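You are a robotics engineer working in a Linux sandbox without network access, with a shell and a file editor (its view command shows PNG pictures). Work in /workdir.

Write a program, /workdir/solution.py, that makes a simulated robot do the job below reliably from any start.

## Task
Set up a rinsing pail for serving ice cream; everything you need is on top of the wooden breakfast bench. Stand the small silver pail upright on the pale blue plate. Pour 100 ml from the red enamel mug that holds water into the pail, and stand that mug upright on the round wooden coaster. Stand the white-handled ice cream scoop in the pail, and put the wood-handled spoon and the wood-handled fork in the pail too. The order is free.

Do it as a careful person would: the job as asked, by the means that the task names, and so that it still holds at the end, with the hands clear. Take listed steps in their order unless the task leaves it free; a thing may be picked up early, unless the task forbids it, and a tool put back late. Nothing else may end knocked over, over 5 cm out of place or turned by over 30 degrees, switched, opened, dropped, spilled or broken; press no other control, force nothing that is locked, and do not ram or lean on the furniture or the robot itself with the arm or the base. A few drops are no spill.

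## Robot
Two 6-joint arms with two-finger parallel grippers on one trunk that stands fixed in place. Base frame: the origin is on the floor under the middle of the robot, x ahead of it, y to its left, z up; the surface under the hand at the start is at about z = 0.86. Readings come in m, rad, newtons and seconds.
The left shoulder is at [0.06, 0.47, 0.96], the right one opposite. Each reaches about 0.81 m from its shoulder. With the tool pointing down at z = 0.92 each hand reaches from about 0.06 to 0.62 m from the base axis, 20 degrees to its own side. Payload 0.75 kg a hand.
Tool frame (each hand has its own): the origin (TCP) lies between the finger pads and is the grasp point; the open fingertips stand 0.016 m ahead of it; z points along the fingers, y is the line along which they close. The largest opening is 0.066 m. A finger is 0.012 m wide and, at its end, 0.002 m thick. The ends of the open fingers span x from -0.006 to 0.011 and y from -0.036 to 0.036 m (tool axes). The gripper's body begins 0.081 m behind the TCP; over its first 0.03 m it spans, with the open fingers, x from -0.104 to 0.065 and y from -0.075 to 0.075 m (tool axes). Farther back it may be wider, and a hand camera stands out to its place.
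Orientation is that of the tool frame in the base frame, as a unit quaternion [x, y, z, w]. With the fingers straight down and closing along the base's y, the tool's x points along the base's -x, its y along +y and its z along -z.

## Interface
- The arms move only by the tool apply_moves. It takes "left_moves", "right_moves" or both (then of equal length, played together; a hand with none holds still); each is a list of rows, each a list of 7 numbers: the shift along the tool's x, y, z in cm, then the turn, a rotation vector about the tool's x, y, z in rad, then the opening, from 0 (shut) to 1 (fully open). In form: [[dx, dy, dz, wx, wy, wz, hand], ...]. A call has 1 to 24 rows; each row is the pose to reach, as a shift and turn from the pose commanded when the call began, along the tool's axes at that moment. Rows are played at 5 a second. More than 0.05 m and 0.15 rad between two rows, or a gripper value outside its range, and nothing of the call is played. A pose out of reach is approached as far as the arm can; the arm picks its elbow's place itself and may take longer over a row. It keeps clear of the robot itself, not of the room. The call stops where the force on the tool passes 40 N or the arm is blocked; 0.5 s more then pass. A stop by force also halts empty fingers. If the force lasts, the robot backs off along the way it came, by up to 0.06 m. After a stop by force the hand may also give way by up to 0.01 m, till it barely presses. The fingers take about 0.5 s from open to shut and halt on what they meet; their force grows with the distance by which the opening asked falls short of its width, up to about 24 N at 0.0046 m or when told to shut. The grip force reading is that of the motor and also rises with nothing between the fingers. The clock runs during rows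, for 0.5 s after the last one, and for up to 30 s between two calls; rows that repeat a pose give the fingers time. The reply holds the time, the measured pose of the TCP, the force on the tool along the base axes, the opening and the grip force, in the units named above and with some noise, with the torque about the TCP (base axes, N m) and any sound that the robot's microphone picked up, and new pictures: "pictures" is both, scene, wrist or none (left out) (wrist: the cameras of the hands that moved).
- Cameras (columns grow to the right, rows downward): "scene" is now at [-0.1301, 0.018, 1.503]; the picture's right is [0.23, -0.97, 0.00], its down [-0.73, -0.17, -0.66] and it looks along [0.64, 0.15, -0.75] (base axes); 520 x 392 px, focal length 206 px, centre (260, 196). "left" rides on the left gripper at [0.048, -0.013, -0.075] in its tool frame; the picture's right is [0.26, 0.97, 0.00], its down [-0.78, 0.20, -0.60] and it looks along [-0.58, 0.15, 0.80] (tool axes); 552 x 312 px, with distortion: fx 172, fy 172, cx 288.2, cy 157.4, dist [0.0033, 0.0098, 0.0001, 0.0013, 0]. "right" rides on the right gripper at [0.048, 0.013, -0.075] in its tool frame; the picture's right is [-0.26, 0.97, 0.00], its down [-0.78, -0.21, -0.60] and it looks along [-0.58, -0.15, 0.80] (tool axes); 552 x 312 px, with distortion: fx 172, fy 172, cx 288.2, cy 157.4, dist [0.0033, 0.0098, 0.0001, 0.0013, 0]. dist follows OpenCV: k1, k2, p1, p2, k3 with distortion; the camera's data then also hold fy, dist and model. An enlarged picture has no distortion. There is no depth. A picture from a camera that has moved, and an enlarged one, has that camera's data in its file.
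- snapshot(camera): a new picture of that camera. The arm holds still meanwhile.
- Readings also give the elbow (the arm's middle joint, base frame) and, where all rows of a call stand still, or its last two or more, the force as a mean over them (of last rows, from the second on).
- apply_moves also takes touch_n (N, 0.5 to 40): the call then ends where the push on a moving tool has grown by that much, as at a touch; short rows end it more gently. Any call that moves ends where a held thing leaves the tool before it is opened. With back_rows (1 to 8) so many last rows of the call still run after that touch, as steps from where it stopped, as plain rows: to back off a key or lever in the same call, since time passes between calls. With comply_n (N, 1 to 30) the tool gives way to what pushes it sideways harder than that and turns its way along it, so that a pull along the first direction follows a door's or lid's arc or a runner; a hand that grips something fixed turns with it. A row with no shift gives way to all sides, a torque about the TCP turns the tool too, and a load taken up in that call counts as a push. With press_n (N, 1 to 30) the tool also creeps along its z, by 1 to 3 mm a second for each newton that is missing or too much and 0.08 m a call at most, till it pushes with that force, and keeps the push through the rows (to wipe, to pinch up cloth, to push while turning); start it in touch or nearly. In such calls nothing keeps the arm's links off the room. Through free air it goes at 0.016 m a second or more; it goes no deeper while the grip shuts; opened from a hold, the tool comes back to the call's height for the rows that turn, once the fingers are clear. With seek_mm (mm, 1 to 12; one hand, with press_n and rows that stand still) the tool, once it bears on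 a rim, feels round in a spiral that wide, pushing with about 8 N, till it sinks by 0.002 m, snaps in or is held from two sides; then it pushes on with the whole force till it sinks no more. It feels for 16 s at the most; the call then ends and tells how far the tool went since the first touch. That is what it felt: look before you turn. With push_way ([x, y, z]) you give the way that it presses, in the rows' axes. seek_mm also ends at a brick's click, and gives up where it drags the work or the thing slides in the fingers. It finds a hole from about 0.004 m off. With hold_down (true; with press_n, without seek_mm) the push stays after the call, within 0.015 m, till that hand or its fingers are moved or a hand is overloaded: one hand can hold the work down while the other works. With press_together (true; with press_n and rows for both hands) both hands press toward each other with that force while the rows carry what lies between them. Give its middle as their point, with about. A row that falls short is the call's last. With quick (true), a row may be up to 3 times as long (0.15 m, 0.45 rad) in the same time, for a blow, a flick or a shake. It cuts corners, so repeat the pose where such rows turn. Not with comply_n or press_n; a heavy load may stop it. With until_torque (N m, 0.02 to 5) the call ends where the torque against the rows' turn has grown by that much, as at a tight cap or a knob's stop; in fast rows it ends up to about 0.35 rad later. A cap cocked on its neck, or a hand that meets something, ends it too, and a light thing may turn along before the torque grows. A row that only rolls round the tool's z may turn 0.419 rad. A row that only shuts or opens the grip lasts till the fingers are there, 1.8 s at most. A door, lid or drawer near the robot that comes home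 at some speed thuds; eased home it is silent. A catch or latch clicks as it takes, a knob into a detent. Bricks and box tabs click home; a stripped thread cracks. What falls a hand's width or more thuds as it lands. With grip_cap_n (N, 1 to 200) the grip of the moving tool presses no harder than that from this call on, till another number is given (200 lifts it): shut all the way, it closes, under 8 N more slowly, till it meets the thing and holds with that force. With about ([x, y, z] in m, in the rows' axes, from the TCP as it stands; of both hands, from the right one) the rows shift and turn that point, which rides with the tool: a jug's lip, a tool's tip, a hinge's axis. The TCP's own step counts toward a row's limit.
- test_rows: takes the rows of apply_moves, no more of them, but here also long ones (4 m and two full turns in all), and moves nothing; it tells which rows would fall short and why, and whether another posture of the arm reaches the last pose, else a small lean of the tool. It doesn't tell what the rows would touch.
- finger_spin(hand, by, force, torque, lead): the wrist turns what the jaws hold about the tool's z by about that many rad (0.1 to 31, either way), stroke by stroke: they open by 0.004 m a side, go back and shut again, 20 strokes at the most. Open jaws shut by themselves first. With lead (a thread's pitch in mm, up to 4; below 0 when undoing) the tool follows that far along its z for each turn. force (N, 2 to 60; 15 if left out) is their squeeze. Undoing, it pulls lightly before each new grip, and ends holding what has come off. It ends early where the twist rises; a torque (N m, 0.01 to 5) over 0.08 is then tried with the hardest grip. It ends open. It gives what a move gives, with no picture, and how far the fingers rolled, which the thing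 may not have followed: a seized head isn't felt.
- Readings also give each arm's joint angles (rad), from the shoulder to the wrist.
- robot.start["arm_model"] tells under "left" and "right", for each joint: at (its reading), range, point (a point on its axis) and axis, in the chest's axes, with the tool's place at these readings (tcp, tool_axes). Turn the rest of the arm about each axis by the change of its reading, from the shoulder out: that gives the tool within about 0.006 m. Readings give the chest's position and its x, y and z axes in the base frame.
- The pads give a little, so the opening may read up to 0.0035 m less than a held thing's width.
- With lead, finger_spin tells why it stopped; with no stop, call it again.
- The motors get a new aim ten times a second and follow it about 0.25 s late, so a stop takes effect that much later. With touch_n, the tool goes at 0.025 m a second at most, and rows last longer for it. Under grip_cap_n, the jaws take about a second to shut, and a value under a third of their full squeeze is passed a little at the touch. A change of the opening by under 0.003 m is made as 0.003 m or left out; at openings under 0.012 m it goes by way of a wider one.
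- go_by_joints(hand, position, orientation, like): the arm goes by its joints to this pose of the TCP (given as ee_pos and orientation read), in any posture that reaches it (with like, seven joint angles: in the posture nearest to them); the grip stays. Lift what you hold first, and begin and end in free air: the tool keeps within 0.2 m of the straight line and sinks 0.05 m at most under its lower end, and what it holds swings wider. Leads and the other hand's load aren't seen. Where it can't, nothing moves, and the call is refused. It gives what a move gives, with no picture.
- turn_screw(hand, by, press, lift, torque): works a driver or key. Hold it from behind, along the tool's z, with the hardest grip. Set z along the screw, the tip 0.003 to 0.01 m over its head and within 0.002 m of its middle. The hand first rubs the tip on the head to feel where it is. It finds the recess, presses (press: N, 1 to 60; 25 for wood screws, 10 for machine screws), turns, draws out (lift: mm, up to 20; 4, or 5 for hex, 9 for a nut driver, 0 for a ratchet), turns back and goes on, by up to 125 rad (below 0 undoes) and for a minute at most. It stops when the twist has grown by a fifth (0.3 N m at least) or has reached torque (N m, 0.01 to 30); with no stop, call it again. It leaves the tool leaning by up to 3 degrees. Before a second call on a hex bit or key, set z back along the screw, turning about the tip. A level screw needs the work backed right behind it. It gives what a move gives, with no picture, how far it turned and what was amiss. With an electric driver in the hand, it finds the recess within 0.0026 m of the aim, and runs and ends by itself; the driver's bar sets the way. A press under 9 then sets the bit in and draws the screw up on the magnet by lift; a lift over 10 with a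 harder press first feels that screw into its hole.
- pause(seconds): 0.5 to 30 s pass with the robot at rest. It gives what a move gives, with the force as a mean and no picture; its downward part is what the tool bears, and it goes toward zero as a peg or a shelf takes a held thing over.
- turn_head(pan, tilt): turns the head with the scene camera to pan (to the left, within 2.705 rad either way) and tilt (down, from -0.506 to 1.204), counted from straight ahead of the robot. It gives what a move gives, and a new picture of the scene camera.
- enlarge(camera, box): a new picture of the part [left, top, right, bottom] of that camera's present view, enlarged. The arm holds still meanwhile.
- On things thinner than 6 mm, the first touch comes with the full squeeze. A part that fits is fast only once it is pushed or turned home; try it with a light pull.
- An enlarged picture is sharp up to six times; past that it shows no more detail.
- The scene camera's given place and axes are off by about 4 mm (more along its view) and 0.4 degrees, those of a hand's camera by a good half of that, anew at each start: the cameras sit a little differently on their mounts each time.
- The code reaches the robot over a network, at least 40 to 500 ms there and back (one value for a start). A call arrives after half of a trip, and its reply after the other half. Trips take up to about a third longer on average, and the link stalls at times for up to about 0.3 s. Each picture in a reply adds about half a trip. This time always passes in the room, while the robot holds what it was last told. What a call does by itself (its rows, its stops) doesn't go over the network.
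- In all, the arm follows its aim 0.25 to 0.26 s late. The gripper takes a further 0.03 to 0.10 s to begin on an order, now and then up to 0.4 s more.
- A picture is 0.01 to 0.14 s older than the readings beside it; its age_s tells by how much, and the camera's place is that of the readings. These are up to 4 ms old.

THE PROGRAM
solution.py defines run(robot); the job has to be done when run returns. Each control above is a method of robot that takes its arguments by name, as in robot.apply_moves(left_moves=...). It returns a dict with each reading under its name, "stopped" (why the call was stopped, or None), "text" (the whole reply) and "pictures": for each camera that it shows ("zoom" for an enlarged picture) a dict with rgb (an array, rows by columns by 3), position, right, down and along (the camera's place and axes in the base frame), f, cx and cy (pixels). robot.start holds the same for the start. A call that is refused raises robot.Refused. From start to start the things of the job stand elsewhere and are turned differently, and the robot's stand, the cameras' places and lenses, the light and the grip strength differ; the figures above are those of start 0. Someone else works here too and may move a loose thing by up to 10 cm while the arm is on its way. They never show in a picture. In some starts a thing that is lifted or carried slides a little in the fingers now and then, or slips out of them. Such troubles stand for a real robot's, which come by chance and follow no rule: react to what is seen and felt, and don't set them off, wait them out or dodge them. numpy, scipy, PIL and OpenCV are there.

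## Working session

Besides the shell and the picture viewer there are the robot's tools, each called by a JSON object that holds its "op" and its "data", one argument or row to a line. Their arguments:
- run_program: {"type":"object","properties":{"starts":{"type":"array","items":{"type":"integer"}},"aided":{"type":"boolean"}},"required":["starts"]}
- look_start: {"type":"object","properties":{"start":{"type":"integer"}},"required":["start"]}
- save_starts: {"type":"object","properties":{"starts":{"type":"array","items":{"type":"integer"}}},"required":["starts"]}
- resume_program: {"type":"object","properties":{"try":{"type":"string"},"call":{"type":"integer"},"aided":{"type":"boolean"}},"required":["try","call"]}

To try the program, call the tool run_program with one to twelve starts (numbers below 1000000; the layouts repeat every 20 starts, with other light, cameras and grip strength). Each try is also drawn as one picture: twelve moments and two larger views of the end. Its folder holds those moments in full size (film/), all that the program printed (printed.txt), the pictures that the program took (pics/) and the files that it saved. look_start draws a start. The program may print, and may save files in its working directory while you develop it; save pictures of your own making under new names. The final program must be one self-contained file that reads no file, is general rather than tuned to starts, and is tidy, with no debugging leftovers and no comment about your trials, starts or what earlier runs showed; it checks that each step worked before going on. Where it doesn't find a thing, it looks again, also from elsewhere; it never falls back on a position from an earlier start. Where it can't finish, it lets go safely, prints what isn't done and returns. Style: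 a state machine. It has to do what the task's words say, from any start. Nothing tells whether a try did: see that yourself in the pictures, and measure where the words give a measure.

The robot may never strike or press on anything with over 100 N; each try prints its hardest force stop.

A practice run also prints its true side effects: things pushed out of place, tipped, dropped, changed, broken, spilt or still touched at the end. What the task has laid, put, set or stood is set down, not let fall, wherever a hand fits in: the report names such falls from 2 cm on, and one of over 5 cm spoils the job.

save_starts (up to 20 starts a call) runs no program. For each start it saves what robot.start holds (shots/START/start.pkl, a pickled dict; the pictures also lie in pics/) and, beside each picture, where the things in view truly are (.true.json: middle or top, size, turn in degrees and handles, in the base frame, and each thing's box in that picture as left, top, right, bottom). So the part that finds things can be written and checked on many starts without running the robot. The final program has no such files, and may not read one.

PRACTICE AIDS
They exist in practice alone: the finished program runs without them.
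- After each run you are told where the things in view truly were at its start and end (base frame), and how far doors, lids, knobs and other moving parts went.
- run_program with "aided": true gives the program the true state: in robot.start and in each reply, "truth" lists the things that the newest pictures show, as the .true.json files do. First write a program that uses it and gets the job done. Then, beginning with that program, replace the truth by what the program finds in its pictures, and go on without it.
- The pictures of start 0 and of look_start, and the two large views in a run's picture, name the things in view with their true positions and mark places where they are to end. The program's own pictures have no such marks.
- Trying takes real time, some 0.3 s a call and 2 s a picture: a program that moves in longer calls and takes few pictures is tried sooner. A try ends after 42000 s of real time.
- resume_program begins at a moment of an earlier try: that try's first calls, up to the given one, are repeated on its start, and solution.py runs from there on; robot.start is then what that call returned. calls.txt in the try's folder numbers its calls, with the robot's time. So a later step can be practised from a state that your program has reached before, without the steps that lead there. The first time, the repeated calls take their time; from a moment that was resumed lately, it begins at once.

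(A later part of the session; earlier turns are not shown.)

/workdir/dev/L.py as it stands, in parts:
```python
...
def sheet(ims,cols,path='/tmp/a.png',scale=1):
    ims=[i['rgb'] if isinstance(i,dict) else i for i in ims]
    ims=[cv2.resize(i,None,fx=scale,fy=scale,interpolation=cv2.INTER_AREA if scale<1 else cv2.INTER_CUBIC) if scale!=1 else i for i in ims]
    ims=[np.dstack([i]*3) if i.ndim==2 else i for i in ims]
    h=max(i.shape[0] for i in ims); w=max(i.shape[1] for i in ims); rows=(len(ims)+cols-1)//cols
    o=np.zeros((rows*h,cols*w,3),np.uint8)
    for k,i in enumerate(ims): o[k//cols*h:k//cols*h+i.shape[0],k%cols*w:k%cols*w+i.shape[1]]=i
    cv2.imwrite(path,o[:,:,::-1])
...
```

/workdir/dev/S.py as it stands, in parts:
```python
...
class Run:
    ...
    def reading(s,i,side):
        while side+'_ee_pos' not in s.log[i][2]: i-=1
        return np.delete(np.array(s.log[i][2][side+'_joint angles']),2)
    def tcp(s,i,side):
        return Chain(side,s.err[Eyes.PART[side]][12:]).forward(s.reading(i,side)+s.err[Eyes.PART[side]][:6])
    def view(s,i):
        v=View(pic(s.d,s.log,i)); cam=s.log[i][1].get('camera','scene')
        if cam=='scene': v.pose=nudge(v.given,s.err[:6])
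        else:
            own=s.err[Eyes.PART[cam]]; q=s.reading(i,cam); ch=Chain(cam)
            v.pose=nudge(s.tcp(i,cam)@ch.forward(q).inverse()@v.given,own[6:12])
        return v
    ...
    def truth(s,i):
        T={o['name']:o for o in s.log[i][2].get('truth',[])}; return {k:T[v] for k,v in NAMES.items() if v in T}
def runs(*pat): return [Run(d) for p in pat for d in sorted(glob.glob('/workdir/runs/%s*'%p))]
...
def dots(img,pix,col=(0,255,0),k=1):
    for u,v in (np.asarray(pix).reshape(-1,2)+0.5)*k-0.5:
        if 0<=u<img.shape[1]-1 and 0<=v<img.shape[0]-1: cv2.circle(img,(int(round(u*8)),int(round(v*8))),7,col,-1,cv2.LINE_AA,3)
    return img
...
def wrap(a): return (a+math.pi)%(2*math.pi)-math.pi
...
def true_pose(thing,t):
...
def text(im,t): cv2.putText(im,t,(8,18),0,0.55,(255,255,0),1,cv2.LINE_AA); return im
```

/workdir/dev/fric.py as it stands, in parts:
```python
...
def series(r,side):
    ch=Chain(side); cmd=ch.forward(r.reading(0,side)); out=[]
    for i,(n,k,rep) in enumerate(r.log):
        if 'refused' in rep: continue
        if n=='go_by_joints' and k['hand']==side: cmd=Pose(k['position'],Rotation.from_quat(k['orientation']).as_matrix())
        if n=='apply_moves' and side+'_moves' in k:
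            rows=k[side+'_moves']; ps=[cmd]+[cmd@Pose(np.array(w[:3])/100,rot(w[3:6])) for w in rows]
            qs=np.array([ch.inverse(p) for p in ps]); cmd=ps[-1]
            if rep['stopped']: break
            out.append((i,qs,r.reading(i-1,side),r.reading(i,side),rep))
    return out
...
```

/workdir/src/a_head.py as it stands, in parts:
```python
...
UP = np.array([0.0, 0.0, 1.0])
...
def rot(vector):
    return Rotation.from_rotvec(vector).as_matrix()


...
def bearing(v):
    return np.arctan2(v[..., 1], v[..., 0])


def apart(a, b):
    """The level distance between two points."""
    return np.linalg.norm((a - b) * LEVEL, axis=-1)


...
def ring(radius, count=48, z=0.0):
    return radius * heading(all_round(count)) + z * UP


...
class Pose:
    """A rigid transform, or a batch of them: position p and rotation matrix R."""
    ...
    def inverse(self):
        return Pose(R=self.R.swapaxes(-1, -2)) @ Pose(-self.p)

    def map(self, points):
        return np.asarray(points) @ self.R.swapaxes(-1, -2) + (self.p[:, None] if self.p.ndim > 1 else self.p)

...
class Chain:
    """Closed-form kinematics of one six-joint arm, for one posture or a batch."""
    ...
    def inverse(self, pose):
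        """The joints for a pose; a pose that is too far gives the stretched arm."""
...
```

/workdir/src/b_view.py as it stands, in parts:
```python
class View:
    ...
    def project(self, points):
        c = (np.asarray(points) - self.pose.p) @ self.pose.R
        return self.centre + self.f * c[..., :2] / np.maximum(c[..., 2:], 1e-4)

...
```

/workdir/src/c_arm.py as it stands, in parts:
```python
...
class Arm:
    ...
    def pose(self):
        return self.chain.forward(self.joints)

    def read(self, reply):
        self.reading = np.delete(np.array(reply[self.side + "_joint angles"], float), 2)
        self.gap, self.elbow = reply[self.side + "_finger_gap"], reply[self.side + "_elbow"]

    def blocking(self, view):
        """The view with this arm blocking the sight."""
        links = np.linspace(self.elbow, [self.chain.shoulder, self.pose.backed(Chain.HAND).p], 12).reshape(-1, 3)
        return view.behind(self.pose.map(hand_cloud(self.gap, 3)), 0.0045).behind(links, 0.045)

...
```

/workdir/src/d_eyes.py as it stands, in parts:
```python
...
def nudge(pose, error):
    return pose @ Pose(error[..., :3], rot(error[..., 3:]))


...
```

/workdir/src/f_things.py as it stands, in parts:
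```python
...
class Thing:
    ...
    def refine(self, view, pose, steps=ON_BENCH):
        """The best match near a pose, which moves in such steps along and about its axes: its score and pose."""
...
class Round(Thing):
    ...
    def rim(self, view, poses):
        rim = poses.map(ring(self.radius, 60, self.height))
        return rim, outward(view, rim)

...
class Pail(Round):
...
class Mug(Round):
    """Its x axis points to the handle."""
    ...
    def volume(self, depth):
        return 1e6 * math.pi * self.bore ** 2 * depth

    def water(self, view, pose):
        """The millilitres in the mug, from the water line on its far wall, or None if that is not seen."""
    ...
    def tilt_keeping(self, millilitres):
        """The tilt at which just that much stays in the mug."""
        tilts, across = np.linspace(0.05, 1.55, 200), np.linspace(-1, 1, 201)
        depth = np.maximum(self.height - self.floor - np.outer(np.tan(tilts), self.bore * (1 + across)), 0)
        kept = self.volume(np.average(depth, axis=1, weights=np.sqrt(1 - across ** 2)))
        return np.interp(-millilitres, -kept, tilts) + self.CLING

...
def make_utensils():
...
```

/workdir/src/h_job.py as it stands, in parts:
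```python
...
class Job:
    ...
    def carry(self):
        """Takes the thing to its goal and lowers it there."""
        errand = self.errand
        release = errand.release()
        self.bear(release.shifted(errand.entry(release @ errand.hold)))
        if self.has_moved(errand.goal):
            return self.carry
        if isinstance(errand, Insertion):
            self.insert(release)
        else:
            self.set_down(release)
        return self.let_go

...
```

```bash
cd /workdir && cat > /tmp/t2.py <<'E'
exec(open('/workdir/dev/S.py').read())
ims=[]
for r in runs('019'):
    for i in r.pics():
        st=r.state_at(i)
        if st[1]!='gauge': continue
        mug=Mug(); arm=r.arm(i,'left'); v=arm.blocking(r.view(i)); p0=arm.pose@Pose(*st[2]['hold'])
        s,p=mug.refine(v,p0,mug.IN_HAND); ml=mug.water(v,p); ml0=mug.water(v,p0)
        print(r.name,i,round(s,2),(p0.inverse()@p).p.round(4),ml,ml0)
        im=cv2.resize(v.rgb,None,fx=3,fy=3,interpolation=cv2.INTER_CUBIC)
        dots(im,v.project(mug.rim(v,p[None])[0][0]),(0,255,0),3)
        dots(im,v.project(p.map(ring(.034,40,ml/3632+.005))),(0,255,255),3)
        c=(v.project(p.map(UP*.06))*3).astype(int)
        ims.append(text(np.ascontiguousarray(im[max(0,c[1]-300):c[1]+300,max(0,c[0]-380):c[0]+380]),'%s %d %.0f'%(r.name,i,ml)))
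sheet(ims,2)
E
python3 /tmp/t2.py
```

```text
019_start0 109 0.88 [-0.006   0.0023  0.0021] 51.828989401028835 43.40178506445378
019_start4 107 0.83 [-0.0026  0.0004 -0.0008] 49.98810246917621 39.82175359502245
019_start8 107 0.6 [-0.0016 -0.0081 -0.0081] 43.28925558351027 55.61069457271814
019_start8 114 0.59 [ 0.0057  0.0018 -0.0011] 52.10135089111061 35.35004251702684
```

View /tmp/a.png

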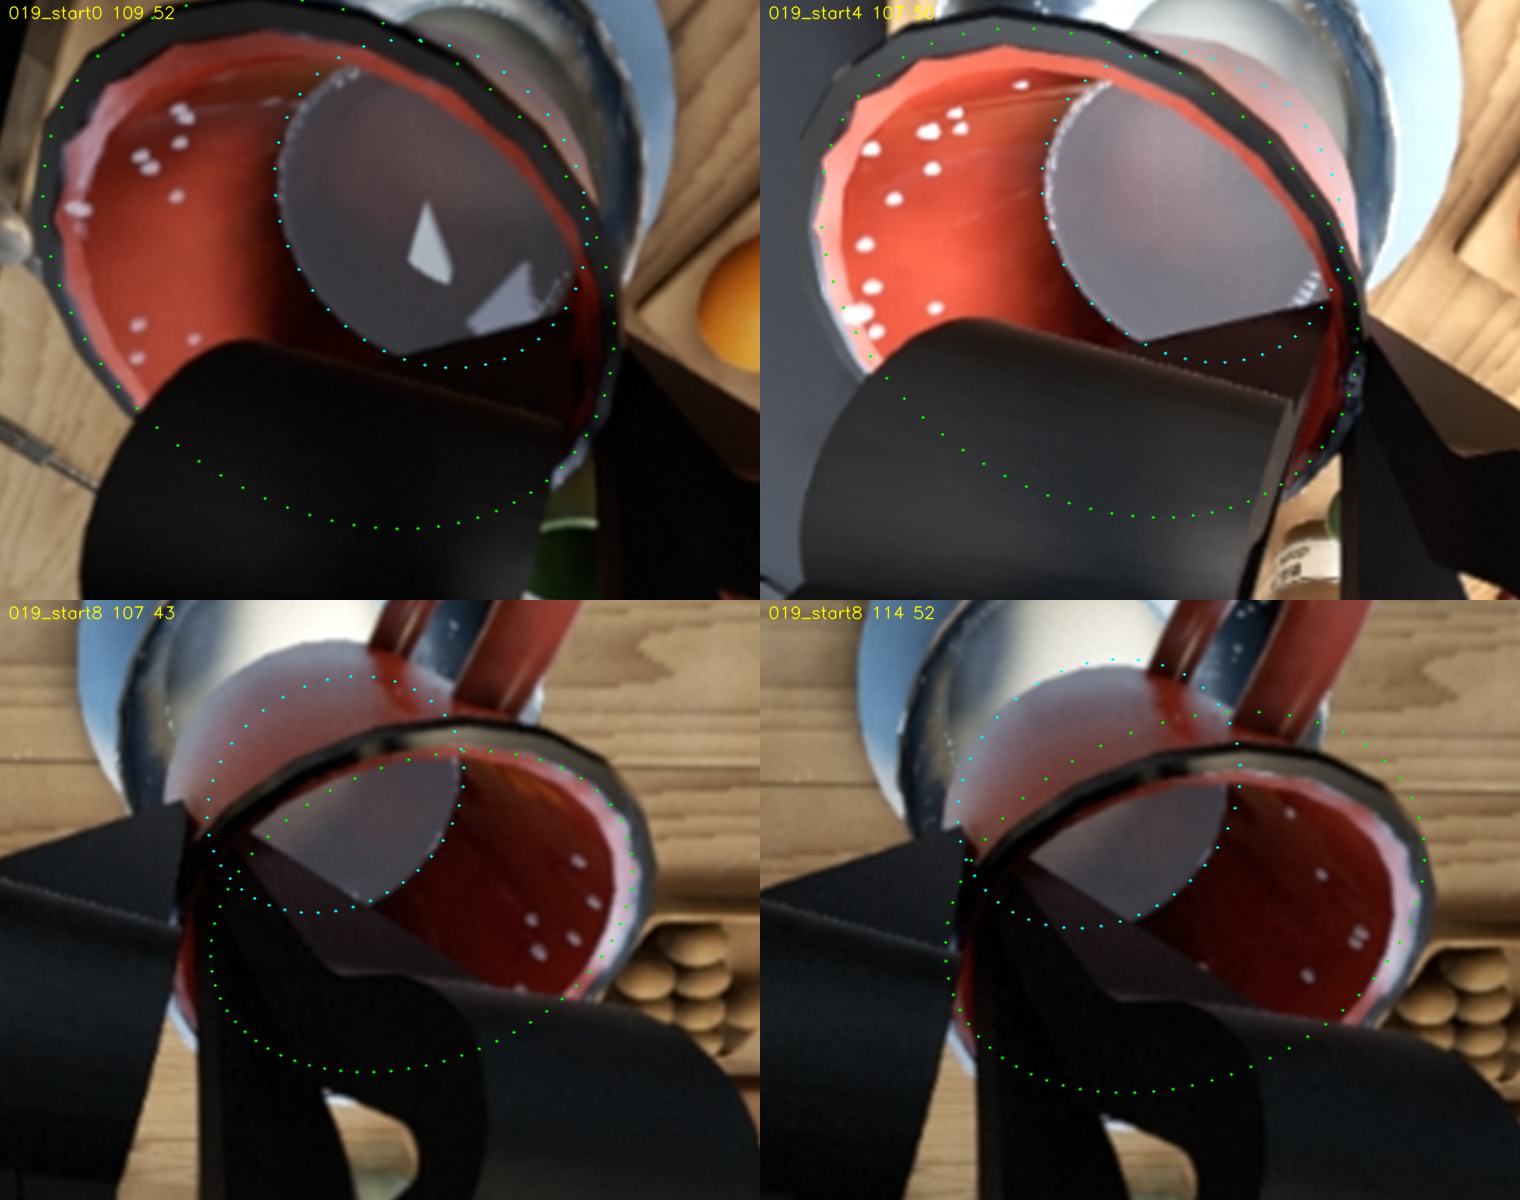

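```bash
cd /workdir; cat > /tmp/t3.py <<'E'
exec(open('/workdir/dev/S.py').read())
ims=[]
for r in runs('017','018','019'):
    out=[]
    mug=Mug()
    for i in r.pics():
        try: st=r.state_at(i)
        except: continue
        if st[2]['thing']!='mug' or r.truth_at(i)['mug']['foot_top_z'][0]>0.862: continue
        cam,f=r.kind(i)
        if f==760: continue
        v=r.mview(i); s,p=mug.refine(v,Pose(*st[2]['poses']['mug'])); ml=mug.water(v,p)
        out.append('%s%d:%.2f %s'%(cam[0],f,s,ml and round(ml)))
        if r.name[:3]=='019' and cam=='left':
            im=cv2.resize(v.rgb,None,fx=3,fy=3,interpolation=cv2.INTER_CUBIC)
            dots(im,v.project(mug.rim(v,p[None])[0][0]),(0,255,0),3)
            if ml: dots(im,v.project(p.map(ring(.034,40,ml/3632+.005))),(0,255,255),3)
            c=(v.project(p.map(UP*.06))*3).astype(int)
            ims.append(np.ascontiguousarray(im[max(0,c[1]-200):c[1]+200,max(0,c[0]-250):c[0]+250]))
    print(r.name,' | '.join(out))
sheet(ims,3)
E
python3 /tmp/t3.py
```

```text
017_start0 l170:0.78 148 | l170:0.78 148 | s1000:0.95 138 | l170:0.82 None
017_start1 l170:0.85 155 | l170:0.85 155 | s1000:0.87 145 | l170:0.85 149
017_start2 l170:0.91 160 | l170:0.91 160 | s1000:0.90 145 | l170:0.91 None
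018_start3 l170:0.82 162 | l170:0.83 162 | s1000:0.90 143 | l170:0.69 None
018_start4 l170:0.87 155 | l170:0.87 154 | s1000:0.87 140 | l170:0.91 None
018_start5 l170:0.80 143 | l170:0.80 143 | s1000:0.94 131 | l170:0.84 135
018_start6 l170:0.67 151 | l170:0.67 144 | s1000:0.95 135 | l170:0.76 146
018_start7 l170:0.83 147 | l170:0.83 147 | s1000:0.91 133 | l170:0.92 None
018_start8 l170:0.85 163 | l170:0.85 163 | s1000:0.92 147 | l170:0.89 None
018_start9 l170:0.70 146 | l170:0.71 147 | s1000:0.94 130 | l170:0.86 None
019_start0 s2400:0.95 139 | l170:0.82 148 | l170:0.82 149 | l170:0.84 146
019_start4 s2400:0.92 140 | l170:0.88 155 | l170:0.88 155 | l170:0.90 152
019_start8 s2400:0.92 146 | l170:0.78 161 | l170:0.79 161 | l170:0.80 153
```

View /tmp/a.png

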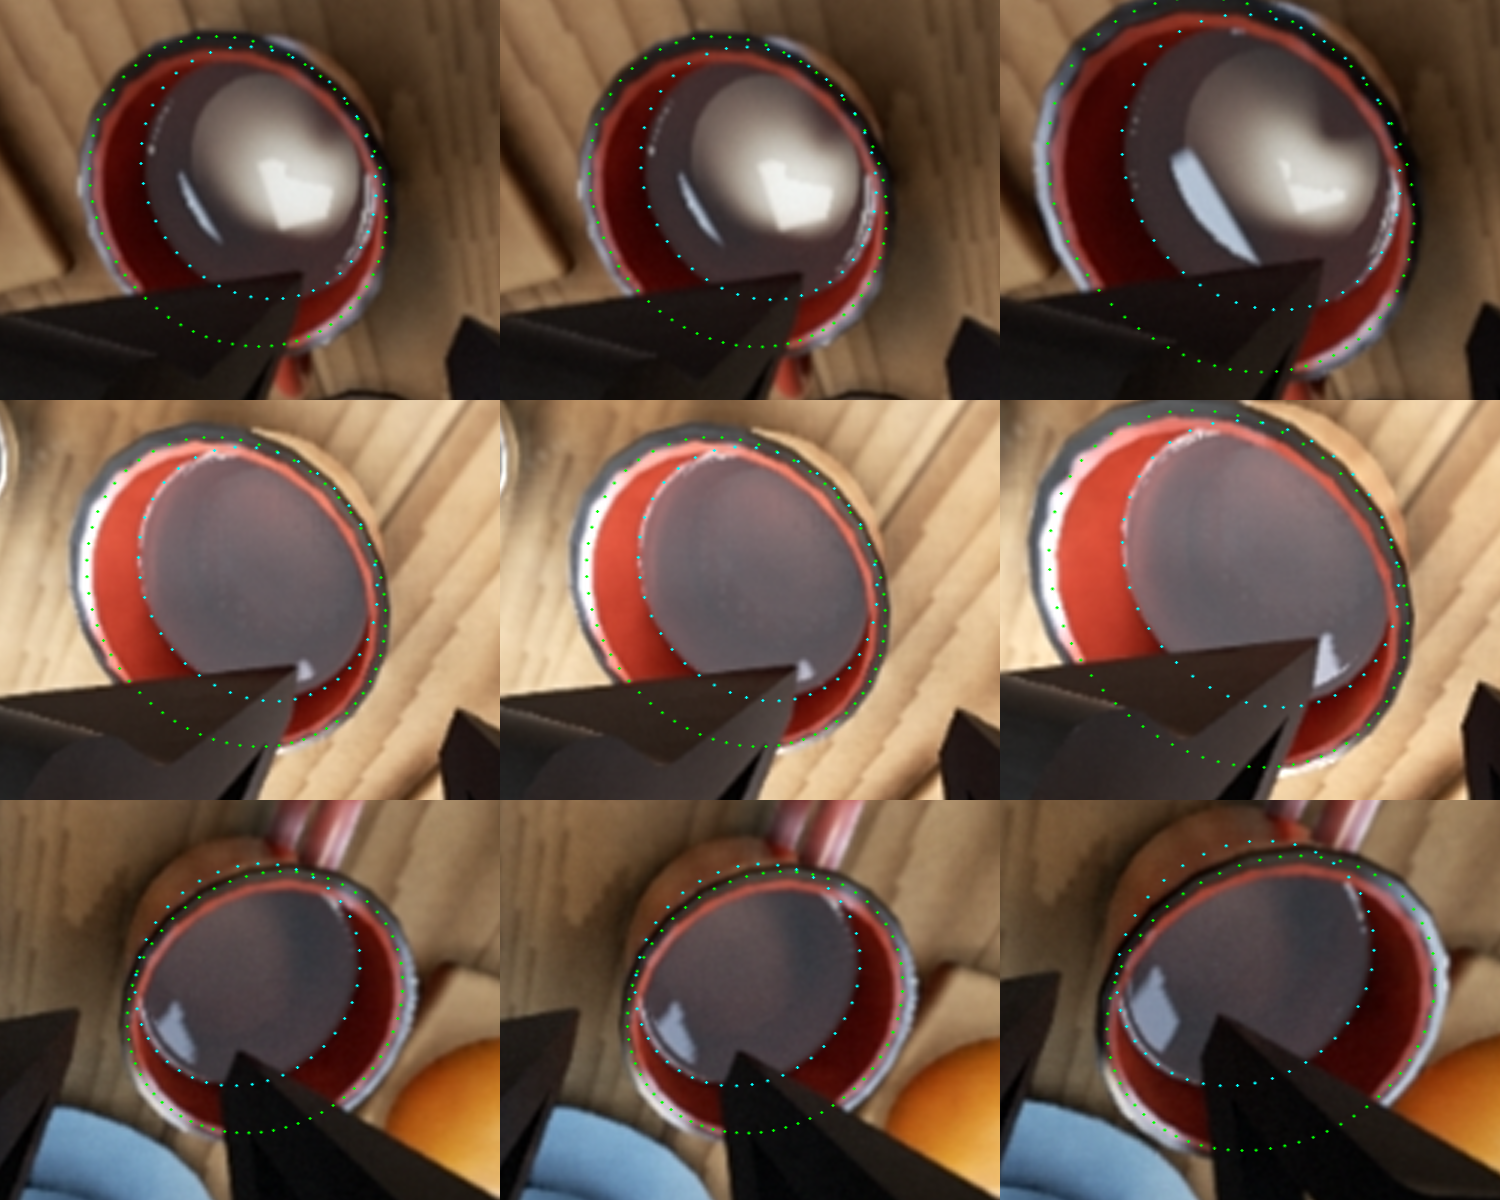

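```bash
cd /workdir && cat > /tmp/t3.py <<'E'
exec(open('/workdir/dev/S.py').read())
D=[]
for r in runs('017','018','019'):
    mug=Mug(); row={}
    for i in r.pics():
        try: st=r.state_at(i)
        except: continue
        if st[2]['thing']!='mug': continue
        cam,f=r.kind(i)
        if f==760: continue
        z=r.truth_at(i)['mug']['foot_top_z'][0]
        v=r.mview(i)
        if z<0.862:
            s,p=mug.refine(v,Pose(*st[2]['poses']['mug']))
            key='scene' if cam=='scene' else 'hover' if r.tcp(i,'left').p[2]>0.98 else 'near'
            row[key]=(v,p)
        elif cam=='left' and z>0.95:
            p0=r.tcp(i,'left')@Pose(*st[2]['hold'])
            s,p=max((mug.refine(v,nudge(p0,np.r_[a,b,0,0,0,0]),mug.IN_HAND) for a in(-.004,.004) for b in (-.003,.003)),key=first)
            print(r.name,i,round(s,2),(p0.inverse()@p).p.round(4))
            row['hand']=(v,p); row['dead']=(v,p0)
    tilt=max([np.arccos((r.tcp(i,'left')@Pose(*r.state_at(i)[2]['hold'])).R[2,2]) for i,e in enumerate(r.log) if e[0]=='pause' and r.state_at(i)[2]['thing']=='mug' and r.state_at(i)[2]['hold']]+[0])
    tt=max(r.truth(i).get('mug',{'tilt':0})['tilt'] for i in range(len(r.log)))
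    D.append((r.name,row,tilt,tt))
for R in (.034,.035,.0358):
    mug=Mug(); mug.bore=R; print(R)
    lev=lambda vp: (lambda ml: ml and ml/mug.volume(.001))(mug.water(*vp))
    l0=lev(D[-3][1]['scene'])
    for n,row,tilt,tt in D:
        ms=np.arange(10,90); keep=np.interp(-np.radians(tt),-Mug().tilt_keeping(ms),ms)
        print(n,' '.join('%s %s'%(k,(lambda l:l and round(140+3.63*(l-l0)))(lev(row[k]))) for k in('scene','hover','near','hand','dead') if k in row),'tilt %.1f true %d keep %.0f'%(np.degrees(tilt),tt,keep))
E
python3 /tmp/t3.py
```

```text
017_start0 113 0.87 [-0.0036  0.0006  0.0008]
017_start0 121 0.87 [-0.0039  0.002   0.0018]
017_start1 145 0.62 [0.0032 0.0035 0.0019]
017_start1 153 0.62 [0.004  0.0049 0.0036]
017_start2 113 0.95 [ 0.0018 -0.001   0.001 ]
017_start2 121 0.93 [ 0.0017 -0.0004  0.0002]
018_start3 113 0.89 [ 0.002  -0.0017  0.0014]
018_start3 121 0.88 [ 0.0015 -0.0005  0.0009]
018_start4 113 0.76 [-0.0005 -0.0015 -0.0062]
018_start4 121 0.8 [-0.0012  0.0008 -0.0058]
018_start5 113 0.61 [-0.0003 -0.0088 -0.0128]
018_start5 121 0.63 [-0.0001 -0.0087 -0.0123]
018_start6 113 0.82 [ 0.0069 -0.0003  0.0039]
018_start6 121 0.8 [0.0078 0.001  0.0059]
018_start7 113 0.8 [-0.0054  0.0026  0.0036]
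018_start7 121 0.82 [-0.0048  0.003   0.002 ]
018_start8 112 0.79 [0.0004 0.0012 0.0013]
018_start8 120 0.81 [ 0.0005 -0.0014  0.0032]
018_start9 112 0.79 [ 0.0007  0.0016 -0.001 ]
018_start9 120 0.77 [0.0016 0.0001 0.0012]
019_start0 109 0.89 [-0.006   0.0021  0.002 ]
019_start4 107 0.83 [-0.0027  0.0004 -0.0007]
019_start8 107 0.61 [ 0.003  -0.0059 -0.0069]
019_start8 114 0.62 [0.0032 0.004  0.0015]
0.034
017_start0 scene 139 hover 149 near None hand 42 dead 35 tilt 74.2 true 74 keep 31
017_start1 scene 145 hover 156 near 150 hand 59 dead 43 tilt 71.6 true 71 keep 39
017_start2 scene 146 hover 161 near None hand 42 dead 36 tilt 72.1 true 72 keep 36
018_start3 scene 143 hover 163 near None hand 46 dead 43 tilt 72.5 true 73 keep 33
018_start4 scene 141 hover 155 near None hand 31 dead 8 tilt 74.1 true 74 keep 31
018_start5 scene 132 hover 144 near 136 hand 26 dead 31 tilt 78.4 true 77 keep 23
018_start6 scene 135 hover 145 near 147 hand 43 dead 38 tilt 76.1 true 74 keep 31
018_start7 scene 134 hover 148 near None hand 40 dead 26 tilt 77.6 true 77 keep 23
018_start8 scene 147 hover 164 near None hand 43 dead 45 tilt 71.7 true 72 keep 36
018_start9 scene 131 hover 148 near None hand 16 dead 16 tilt 79.0 true 79 keep 19
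019_start0 scene 140 hover 150 near 147 hand 52 dead 44 tilt 70.2 true 70 keep 42
019_start4 scene 140 hover 155 near 152 hand 51 dead 41 tilt 70.3 true 71 keep 39
019_start8 scene 147 hover 162 near 153 hand 53 dead 36 tilt 76.0 true 76 keep 26
0.035
017_start0 scene 140 hover 145 near None hand 40 dead 33 tilt 74.2 true 74 keep 31
017_start1 scene 146 hover 154 near 149 hand 58 dead 43 tilt 71.6 true 71 keep 39
017_start2 scene 147 hover 156 near None hand 39 dead 33 tilt 72.1 true 72 keep 36
018_start3 scene 144 hover 159 near None hand 44 dead 40 tilt 72.5 true 73 keep 33
018_start4 scene 142 hover 151 near None hand 29 dead None tilt 74.1 true 74 keep 31
018_start5 scene 132 hover 142 near 135 hand 25 dead 30 tilt 78.4 true 77 keep 23
018_start6 scene 136 hover 143 near 147 hand 43 dead 38 tilt 76.1 true 74 keep 31
018_start7 scene 134 hover 144 near None hand 38 dead 24 tilt 77.6 true 77 keep 23
018_start8 scene 148 hover 161 near None hand 41 dead 43 tilt 71.7 true 72 keep 36
018_start9 scene 131 hover 144 near None hand 15 dead 15 tilt 79.0 true 79 keep 19
019_start0 scene 140 hover 145 near 143 hand 49 dead 42 tilt 70.2 true 70 keep 42
019_start4 scene 141 hover 152 near 150 hand 48 dead 38 tilt 70.3 true 71 keep 39
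019_start8 scene 148 hover 159 near 152 hand 52 dead 35 tilt 76.0 true 76 keep 26
0.0358
017_start0 scene 140 hover 142 near None hand 37 dead 30 tilt 74.2 true 74 keep 31
017_start1 scene 146 hover 151 near 149 hand 57 dead 41 tilt 71.6 true 71 keep 39
017_start2 scene 147 hover 153 near None hand 37 dead 31 tilt 72.1 true 72 keep 36
018_start3 scene 144 hover 156 near None hand 42 dead 38 tilt 72.5 true 73 keep 33
018_start4 scene 142 hover 148 near None hand 27 dead None tilt 74.1 true 74 keep 31
018_start5 scene 132 hover 139 near 134 hand 24 dead 28 tilt 78.4 true 77 keep 23
018_start6 scene 136 hover 143 near 145 hand 42 dead 35 tilt 76.1 true 74 keep 31
018_start7 scene 134 hover 141 near None hand 36 dead 22 tilt 77.6 true 77 keep 23
018_start8 scene 149 hover 158 near None hand 39 dead 42 tilt 71.7 true 72 keep 36
018_start9 scene 131 hover 141 near None hand 16 dead 16 tilt 79.0 true 79 keep 19
019_start0 scene 140 hover 142 near 141 hand 47 dead 40 tilt 70.2 true 70 keep 42
019_start4 scene 141 hover 149 near 147 hand 47 dead 36 tilt 70.3 true 71 keep 39
019_start8 scene 148 hover 158 near 151 hand 51 dead 34 tilt 76.0 true 76 keep 26
```

```bash
cd /workdir && cat > /tmp/t4.py <<'E'
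exec(open('/workdir/dev/S.py').read())
for r in runs('019'):
    for i,n,s in r.states('insert'):
        side=s['arm']; print(r.name,s['thing'],side)
        for j in range(i,i+4):
            nm,k,d=r.log[j]
            if nm!='apply_moves' and j>i: break
            rows=np.array(k.get(side+'_moves',[[0]*7]))
            t=r.truth(j).get(s['thing'])
            print('   ',j,r.state_at(j)[1],'tcp',r.tcp(j,side).p.round(4),'cmdlen %.1f'%np.linalg.norm(rows[-1,:3]),'moved %.1f'%(100*np.linalg.norm(r.tcp(j,side).p-r.tcp(j-1,side).p)),r.reading(j,side),d.get(side+'_force'),t and t['foot_top_z'])
E
python3 /tmp/t4.py
```

```text
019_start0 scoop left
    149 has_moved tcp [0.4344 0.2558 1.1402] cmdlen 0.0 moved 0.0 [ 0.579 -0.082  1.491 -0.136  1.201  1.356] None [0.992, 1.172]
    150 insert tcp [0.4261 0.218  1.0151] cmdlen 13.7 moved 13.1 [ 0.682 -0.012  1.831 -0.25   0.822  1.58 ] [1.6, -0.4, 6.2] [0.866, 1.047]
    151 let_go tcp [0.4265 0.2177 1.0154] cmdlen 0.0 moved 0.1 [ 0.682 -0.012  1.831 -0.251  0.819  1.583] [1.7, 0.3, -0.3] [0.868, 1.025]
    152 let_go tcp [0.4259 0.2183 1.0149] cmdlen 0.0 moved 0.1 [ 0.682 -0.012  1.831 -0.25   0.824  1.58 ] [0.3, -1.2, 1.6] [0.868, 1.025]
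019_start0 fork right
    187 has_moved tcp [0.4449 0.0208 1.1351] cmdlen 0.0 moved 0.0 [ 1.107  0.417  1.506 -2.147  0.833 -0.086] None [1.021, 1.159]
    188 insert tcp [0.419  0.0592 1.0106] cmdlen 15.3 moved 13.3 [ 1.192  0.689  1.492 -2.232  1.045  0.124] [-6.2, -14.3, 4.2] [0.897, 1.035]
    189 let_go tcp [0.4183 0.0606 1.0112] cmdlen 0.0 moved 0.2 [ 1.194  0.691  1.487 -2.231  1.045  0.126] [-4.0, -14.6, 3.3] [0.877, 1.016]
    190 let_go tcp [0.4173 0.0616 1.0119] cmdlen 0.0 moved 0.2 [ 1.196  0.691  1.485 -2.231  1.045  0.126] [-4.4, -14.8, 4.2] [0.877, 1.016]
019_start0 spoon right
    225 has_moved tcp [0.385  0.0078 1.1252] cmdlen 0.0 moved 0.0 [0.71  0.469 1.625 2.251 1.274 0.737] None [1.031, 1.146]
    226 insert tcp [0.3835 0.052  1.0108] cmdlen 15.8 moved 12.3 [0.787 0.784 1.508 2.356 1.379 0.534] [-9.4, -13.7, 13.1] [0.92, 1.031]
    227 insert tcp [0.3857 0.0092 1.1217] cmdlen 14.9 moved 11.9 [0.71  0.475 1.621 2.243 1.269 0.738] [11.6, 11.7, -5.1] [1.026, 1.141]
    228 travel tcp [0.3841 0.0102 1.1222] cmdlen 0.5 moved 0.2 [0.714 0.473 1.623 2.246 1.267 0.731] [14.1, 10.9, -5.3] [1.027, 1.142]
019_start0 spoon right
    229 has_moved tcp [0.3841 0.0102 1.1222] cmdlen 0.0 moved 0.0 [0.714 0.473 1.623 2.246 1.267 0.731] None [1.027, 1.142]
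    230 insert tcp [0.3848 0.054  1.0112] cmdlen 15.1 moved 11.9 [0.787 0.787 1.496 2.351 1.37  0.548] [-8.1, -12.6, 13.0] [0.919, 1.031]
    231 insert tcp [0.3848 0.0107 1.1174] cmdlen 14.6 moved 11.5 [0.712 0.483 1.62  2.239 1.272 0.731] [12.7, 11.1, -6.9] [1.021, 1.137]
    232 travel tcp [0.386  0.0076 1.1217] cmdlen 0.6 moved 0.5 [0.707 0.476 1.623 2.244 1.278 0.738] [12.3, 10.2, -4.9] [1.025, 1.141]
019_start0 spoon right
    235 has_moved tcp [0.3841 0.0085 1.1243] cmdlen 0.0 moved 0.0 [0.712 0.471 1.625 2.251 1.276 0.731] None [1.031, 1.145]
    236 insert tcp [0.3837 0.0524 1.011 ] cmdlen 15.7 moved 12.2 [0.787 0.782 1.508 2.354 1.374 0.536] [-10.1, -13.5, 12.0] [0.919, 1.031]
    237 insert tcp [0.3847 0.0087 1.1198] cmdlen 14.8 moved 11.7 [0.71  0.478 1.625 2.244 1.278 0.735] [10.8, 9.0, -6.9] [1.024, 1.14]
    238 travel tcp [0.3499 0.0257 1.1184] cmdlen 4.1 moved 3.9 [0.881 0.314 1.847 2.58  1.004 0.41 ] [11.1, 10.9, -6.2] [1.013, 1.138]
019_start0 spoon right
    240 has_moved tcp [0.3481 0.0263 1.1192] cmdlen 0.0 moved 0.0 [0.885 0.314 1.848 2.585 1.009 0.41 ] None [1.015, 1.139]
    241 insert tcp [0.3581 0.0685 1.0047] cmdlen 14.8 moved 12.2 [0.932 0.665 1.714 2.69  1.197 0.25 ] [-8.7, -12.7, 11.1] [0.904, 1.025]
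    242 let_go tcp [0.3585 0.0679 1.0061] cmdlen 0.0 moved 0.2 [0.932 0.665 1.714 2.695 1.203 0.248] [-6.1, -10.2, 10.4] [0.874, 0.999]
    243 let_go tcp [0.3589 0.0679 1.005 ] cmdlen 0.0 moved 0.1 [0.932 0.667 1.714 2.697 1.203 0.248] [-6.0, -12.2, 8.8] [0.874, 0.999]
019_start4 scoop left
    148 has_moved tcp [0.4023 0.271  1.1345] cmdlen 0.0 moved 0.0 [ 0.869  0.253  1.23  -0.822  1.957  1.801] None [1.0, 1.164]
    149 insert tcp [0.3858 0.2379 1.0071] cmdlen 13.5 moved 13.3 [ 0.944  0.361  1.497 -0.721  1.758  2.133] [1.7, -1.8, 4.7] [0.873, 1.037]
    150 let_go tcp [0.3856 0.2371 1.0058] cmdlen 0.0 moved 0.2 [ 0.946  0.361  1.501 -0.721  1.752  2.135] [-2.1, 3.9, 1.8] [0.866, 1.031]
    151 let_go tcp [0.3856 0.2371 1.0058] cmdlen 0.0 moved 0.0 [ 0.946  0.361  1.501 -0.721  1.752  2.136] [-0.4, 2.0, 3.1] [0.866, 1.03]
019_start4 fork right
    204 has_moved tcp [0.3008 0.067  1.1329] cmdlen 0.0 moved 0.0 [ 0.853  0.405  1.321  1.48   1.065 -2.119] None [0.999, 1.153]
    205 insert tcp [0.3085 0.1094 1.0081] cmdlen 13.4 moved 13.2 [ 0.899  0.66   1.318  1.639  1.012 -2.409] [-11.1, -16.2, 2.3] [0.875, 1.03]
    206 let_go tcp [0.3086 0.1095 1.0084] cmdlen 0.0 moved 0.0 [ 0.899  0.66   1.318  1.641  1.012 -2.409] [-8.1, -11.4, 2.3] [0.873, 1.014]
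    207 let_go tcp [0.3086 0.1095 1.0084] cmdlen 0.0 moved 0.0 [ 0.899  0.66   1.318  1.641  1.012 -2.416] [-7.9, -11.2, 2.4] [0.873, 1.014]
019_start4 spoon left
    239 has_moved tcp [0.2857 0.0933 1.1191] cmdlen 0.0 moved 0.0 [ 1.459  0.031  2.009 -1.655  1.319  1.349] None [0.993, 1.145]
    240 insert tcp [0.2941 0.1335 0.9965] cmdlen 13.8 moved 12.9 [ 1.421  0.213  2.297 -1.794  1.391  1.836] [-0.6, -2.3, 6.2] [0.871, 1.024]
    241 let_go tcp [0.294  0.1339 0.996 ] cmdlen 0.0 moved 0.1 [ 1.421  0.213  2.3   -1.796  1.391  1.836] [-0.5, -3.0, 5.7] [0.866, 1.017]
    242 let_go tcp [0.2946 0.1342 0.9958] cmdlen 0.0 moved 0.1 [ 1.419  0.215  2.3   -1.798  1.393  1.84 ] [-0.9, -0.4, 5.5] [0.866, 1.017]
019_start8 scoop left
    156 has_moved tcp [0.472  0.2918 1.1301] cmdlen 0.0 moved 0.0 [ 0.604 -0.229  2.276 -2.529  0.567  0.106] None [0.996, 1.173]
    157 insert tcp [0.465  0.2544 1.005 ] cmdlen 13.1 moved 13.1 [ 0.731  0.141  2.391 -2.646  1.018  0.394] [3.7, -1.6, 7.1] [0.872, 1.049]
    158 let_go tcp [0.4647 0.253  1.0057] cmdlen 0.0 moved 0.2 [ 0.731  0.141  2.391 -2.655  1.019  0.4  ] [2.3, -2.8, 6.3] [0.861, 1.04]
    159 let_go tcp [0.4647 0.253  1.0057] cmdlen 0.0 moved 0.0 [ 0.731  0.141  2.391 -2.655  1.019  0.405] [1.5, -3.1, 3.7] [0.861, 1.04]
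019_start8 fork right
    194 has_moved tcp [0.4874 0.0595 1.138 ] cmdlen 0.0 moved 0.0 [ 1.054  0.613  1.171 -2.037  0.737 -0.157] None [1.025, 1.161]
    195 insert tcp [0.4601 0.099  1.0109] cmdlen 16.1 moved 13.6 [ 1.134  0.862  1.152 -2.152  0.918  0.052] [-8.1, -19.0, 5.4] [0.897, 1.033]
    196 let_go tcp [0.4603 0.0987 1.0106] cmdlen 0.0 moved 0.0 [ 1.134  0.862  1.152 -2.149  0.918  0.052] [2.8, 5.0, -0.8] [0.877, 1.01]
    197 let_go tcp [0.4604 0.0985 1.0104] cmdlen 0.0 moved 0.0 [ 1.134  0.862  1.152 -2.147  0.918  0.052] [2.1, 5.0, -0.6] [0.877, 1.01]
019_start8 spoon left
    293 has_moved tcp [0.4229 0.0857 1.1286] cmdlen 0.0 moved 0.0 [0.606 0.201 1.356 0.717 1.051 2.063] None [1.029, 1.144]
    294 insert tcp [0.4201 0.132  1.0028] cmdlen 15.9 moved 13.4 [0.511 0.194 1.798 0.977 0.853 1.562] [2.2, -0.9, 6.0] [0.904, 1.018]
    295 let_go tcp [0.42   0.1324 1.0021] cmdlen 0.0 moved 0.1 [0.511 0.194 1.798 0.972 0.853 1.571] [-0.4, 1.2, 4.0] [0.881, 1.002]
    296 let_go tcp [0.4198 0.1325 1.0013] cmdlen 0.0 moved 0.1 [0.511 0.195 1.799 0.972 0.853 1.571] [-4.7, 2.1, 2.6] [0.881, 1.002]
```

```bash
cd /workdir && cat > dev/stance.py <<'E'
# usage: stance.py RUNS : planned / true / estimated stance of the utensils in the pail
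exec(open('/workdir/dev/S.py').read())
def stance(pp,t,p):
    tip=p.map([t.length,0,0])-pp; s=np.linspace(0,.1,101); pts=p.map(np.outer(s,[1,0,0]))-pp
    k=np.abs(apart(pts,0)-.0675).argmin(); side=bearing(pts[k]); return 's%3d k%4.1f o%2d z%2d h%2d'%(np.degrees(side)%360,wrap(bearing(-tip)-side),1000*apart(tip,0),1000*tip[2],k)
U={t.name:t for t in make_utensils()}
for r in runs(*sys.argv[1:]):
    S=r.states()
    for k,(i,n,s) in enumerate(S):
        if n=='let_go' and s['kind']=='Insertion' and S[k-1][1]=='insert':
            t=U[s['thing']]; j,_,s2=[x for x in S[k:] if x[1]=='choose'][0]
            T=r.truth_at(j); T0=r.truth_at(i); tp=true_pose(Pail(),T['pail']).p
            print(r.name,t.name[:4],s['arm'][0],'plan',stance(s['poses']['pail'][0],t,Pose(*s['poses'][t.name])),'| at release',stance(tp,t,true_pose(t,T0[t.name])),'| rest',stance(tp,t,true_pose(t,T[t.name])),'| est',stance(s2['poses']['pail'][0],t,Pose(*s2['poses'][t.name])))
E
python3 dev/stance.py 019
```

```text
019_start0 scoo l plan s 59 k 0.9 o37 z12 h39 | at release s 60 k 0.8 o37 z10 h37 | rest s 54 k 0.2 o43 z 3 h29 | est s 52 k 0.3 o45 z 9 h34
019_start0 fork r plan s284 k 0.9 o46 z36 h59 | at release s  6 k 0.8 o123 z92 h12 | rest s305 k 0.5 o79 z72 h47 | est s305 k 0.3 o47 z 3 h37
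019_start0 spoo r plan s240 k 0.9 o41 z24 h31 | at release s 99 k-0.5 o112 z91 h 0 | rest s 85 k-0.2 o99 z64 h 3 | est s255 k-0.4 o53 z 1 h11
019_start4 scoo l plan s 45 k 0.9 o37 z12 h38 | at release s 44 k 0.8 o39 z 8 h35 | rest s 47 k 0.7 o40 z 3 h35 | est s 46 k 0.4 o49 z12 h35
019_start4 fork r plan s239 k 0.9 o42 z12 h45 | at release s143 k-0.8 o108 z78 h26 | rest s 78 k-0.1 o119 z70 h 3 | est s260 k-0.3 o54 z 3 h33
019_start4 spoo l plan s239 k 0.9 o38 z12 h26 | at release s328 k 0.6 o107 z73 h 0 | rest s291 k 0.7 o95 z67 h16 | est s259 k-0.3 o43 z11 h25
019_start8 scoo l plan s 59 k 0.9 o37 z12 h39 | at release s 60 k 1.0 o37 z14 h43 | rest s 61 k 0.8 o41 z 6 h34 | est s 56 k 0.6 o47 z13 h38
019_start8 fork r plan s285 k 0.9 o45 z36 h59 | at release s  5 k 0.8 o122 z91 h13 | rest s307 k 0.1 o74 z69 h48 | est s310 k-0.1 o44 z 0 h36
019_start8 spoo l plan s255 k 0.9 o42 z35 h40 | at release s256 k 0.6 o61 z87 h47 | rest s255 k 0.3 o68 z68 h35 | est s275 k-0.1 o47 z-11 h 5
```

```bash
cd /workdir && cat dev/fric.py; cat > /tmp/t5.py <<'E'
exec(open('/workdir/dev/S.py').read())
import matplotlib; matplotlib.use('Agg'); import matplotlib.pyplot as plt
D={'left':[],'right':[]}
for r in runs('018','019'):
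    cmd={}
    for i,(n,k,d) in enumerate(r.log):
        if n=='go_by_joints': cmd[k['hand']]=Pose(k['position'],Rotation.from_quat(k['orientation']).as_matrix())
        if n=='apply_moves':
            side=list(k)[0].split('_')[0]; rows=np.array(k[side+'_moves']); ch=Chain(side)
            if side not in cmd: continue
            P=[cmd[side]]+[cmd[side]@Pose(x[:3]/100,rot(x[3:6])) for x in rows]; cmd[side]=P[-1]
            if d.get('stopped'): del cmd[side]; continue
            q=ch.inverse(P[-1]); dq=q-ch.inverse(P[max(0,len(P)-6)]); qr=r.reading(i,side)
            if r.state_at(i)[1] in('set_down','take','let_go') or len(rows)<5: continue
            reach=.3058*np.sin(qr[1]+.196)+.3*np.sin(qr[1]+qr[2])
            D[side].append(np.r_[q-qr,dq,reach,np.sin(qr[1]+qr[2])])
fig,ax=plt.subplots(2,6,figsize=(18,7))
for a,side in zip(ax,D):
    X=np.array(D[side])
    for j in range(6):
        for sg,c in((1,'r'),(-1,'b')):
            m=sg*X[:,6+j]>0.01; a[j].plot(X[m,12],1000*X[m,j],c+'.')
        a[j].set_title('%s j%d'%(side,j)); a[j].grid()
plt.tight_layout(); plt.savefig('/tmp/a.png',dpi=80)
E
python3 /tmp/t5.py
```

```text
exec(open('/workdir/dev/S.py').read())
def series(r,side):
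    ch=Chain(side); cmd=ch.forward(r.reading(0,side)); out=[]
    for i,(n,k,rep) in enumerate(r.log):
        if 'refused' in rep: continue
        if n=='go_by_joints' and k['hand']==side: cmd=Pose(k['position'],Rotation.from_quat(k['orientation']).as_matrix())
        if n=='apply_moves' and side+'_moves' in k:
            rows=k[side+'_moves']; ps=[cmd]+[cmd@Pose(np.array(w[:3])/100,rot(w[3:6])) for w in rows]
            qs=np.array([ch.inverse(p) for p in ps]); cmd=ps[-1]
            if rep['stopped']: break
            out.append((i,qs,r.reading(i-1,side),r.reading(i,side),rep))
    return out
if __name__=='__main__':
    r=runs('006')[0]
    for i,qs,q0,q1,rep in series(r,'left'):
        print(i,len(qs),'q',np.round(q1[1:3],2),'moved',np.round(1000*(q1-q0)).astype(int),'last',np.sign(qs[-1]-qs[-2]).astype(int),'cmd-q',np.round(1000*(qs[-1]-q1)).astype(int))Traceback (most recent call last):
  File "/tmp/t5.py", line 2, in <module>
    import matplotlib; matplotlib.use('Agg'); import matplotlib.pyplot as plt
    ^^^^^^^^^^^^^^^^^
ModuleNotFoundError: No module named 'matplotlib'
```

View /tmp/a.png

```text
The path /tmp/a.png does not exist. Please provide a valid path.
```

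```bash
cd /workdir && python3 - <<'E'
s=open('/tmp/t5.py').read()
s=s.replace("import matplotlib; matplotlib.use('Agg'); import matplotlib.pyplot as plt\n","")
s=s[:s.index('fig,ax')]+'''
for side in D:
    X=np.array(D[side])
    for j in range(6):
        for sg in(1,-1):
            o=[]
            for lo,hi in((0,.25),(.25,.35),(.35,.42),(.42,.48),(.48,.7)):
                m=(sg*X[:,6+j]>0.01)&(X[:,12]>=lo)&(X[:,12]<hi); v=1000*X[m,j]
                o.append('%4.0f±%2.0f(%3d)'%(np.median(v),v.std(),len(v)) if len(v) else ' '*12)
            print(side[0],j,'%+d'%sg,*o)
'''
open('/workdir/dev/fric2.py','w').write(s)
E
python3 dev/fric2.py
```

```text
l 0 +1    4± 3( 18)    4± 2( 55)    2± 2( 28)    3± 2( 28)    3± 1( 18)
l 0 -1   -4± 4(  5)   -4± 3( 72)   -3± 2( 45)   -3± 1( 25)   -4± 1(  4)
l 1 +1    3± 2(  4)   -1± 5( 72)   -3± 4( 65)   -4± 5( 38)   -6± 3( 24)
l 1 -1  -17± 4( 22)  -30± 4( 67)  -39± 4( 43)  -43± 5( 17)             
l 2 +1    2± 2( 18)    1± 3( 71)    0± 3( 61)    0± 4( 32)   -6± 6(  8)
l 2 -1  -14± 4(  8)  -15± 4( 77)  -16± 4( 48)  -18± 4( 23)  -18± 6( 17)
l 3 +1   -2± 5(  5)    1± 4( 29)    6± 5( 30)    4± 6( 32)    7± 1(  6)
l 3 -1   -8± 3( 15)   -5± 5( 60)   -4± 6( 23)   -6± 6( 14)   -6± 6(  6)
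l 4 +1    4± 4(  6)    5± 3( 84)    5± 4( 46)    8± 3( 29)    6± 3( 10)
l 4 -1   -5± 3( 19)   -3± 4( 63)   -3± 4( 63)   -3± 4( 26)   -1± 4( 15)
l 5 +1    5± 4( 14)    6± 4( 49)    4± 5( 39)    4± 3( 26)    5± 4( 14)
l 5 -1   -4± 4(  9)   -3± 3( 78)   -4± 4( 45)   -4± 3( 28)   -0± 2(  8)
r 0 +1    5± 4( 11)    4± 2( 31)    4± 4( 15)    4± 3( 23)    3± 2( 14)
r 0 -1   -3± 1(  4)   -3± 2( 32)   -4± 1( 19)   -2± 3( 19)   -4± 1(  7)
r 1 +1    2± 2(  4)   -0± 2( 34)   -2± 3( 19)    0± 9( 24)   -5± 6( 25)
r 1 -1  -14± 4( 12)  -28± 5( 29)  -38± 3( 21)  -42± 5( 26)  -49± 4(  8)
r 2 +1    1± 2( 13)    0± 3( 33)   -0± 4( 30)    3± 5( 25)    4± 5( 14)
r 2 -1  -13± 1(  3)  -15± 4( 27)  -14± 4(  7)  -16± 7( 25)  -11± 6( 15)
r 3 +1    6± 7(  2)    3± 3( 14)    6± 4( 17)    2± 5( 31)    7± 7( 19)
r 3 -1   -6± 5( 15)   -4± 3( 49)   -2± 5( 13)    2± 9( 12)   -2± 8(  7)
r 4 +1    4± 2(  3)    5± 3( 33)    4± 2(  9)    6± 6( 27)    4± 3( 17)
r 4 -1   -4± 3( 14)   -4± 3( 32)   -4± 3( 31)   -5± 4( 26)   -4± 4( 13)
r 5 +1    3± 5( 15)    6± 2( 15)    4± 3( 23)    5± 4( 27)    4±10(  9)
r 5 -1    0± 5(  2)   -3± 3( 50)   -3± 5( 15)   -5± 6( 23)   -5± 7( 21)
```

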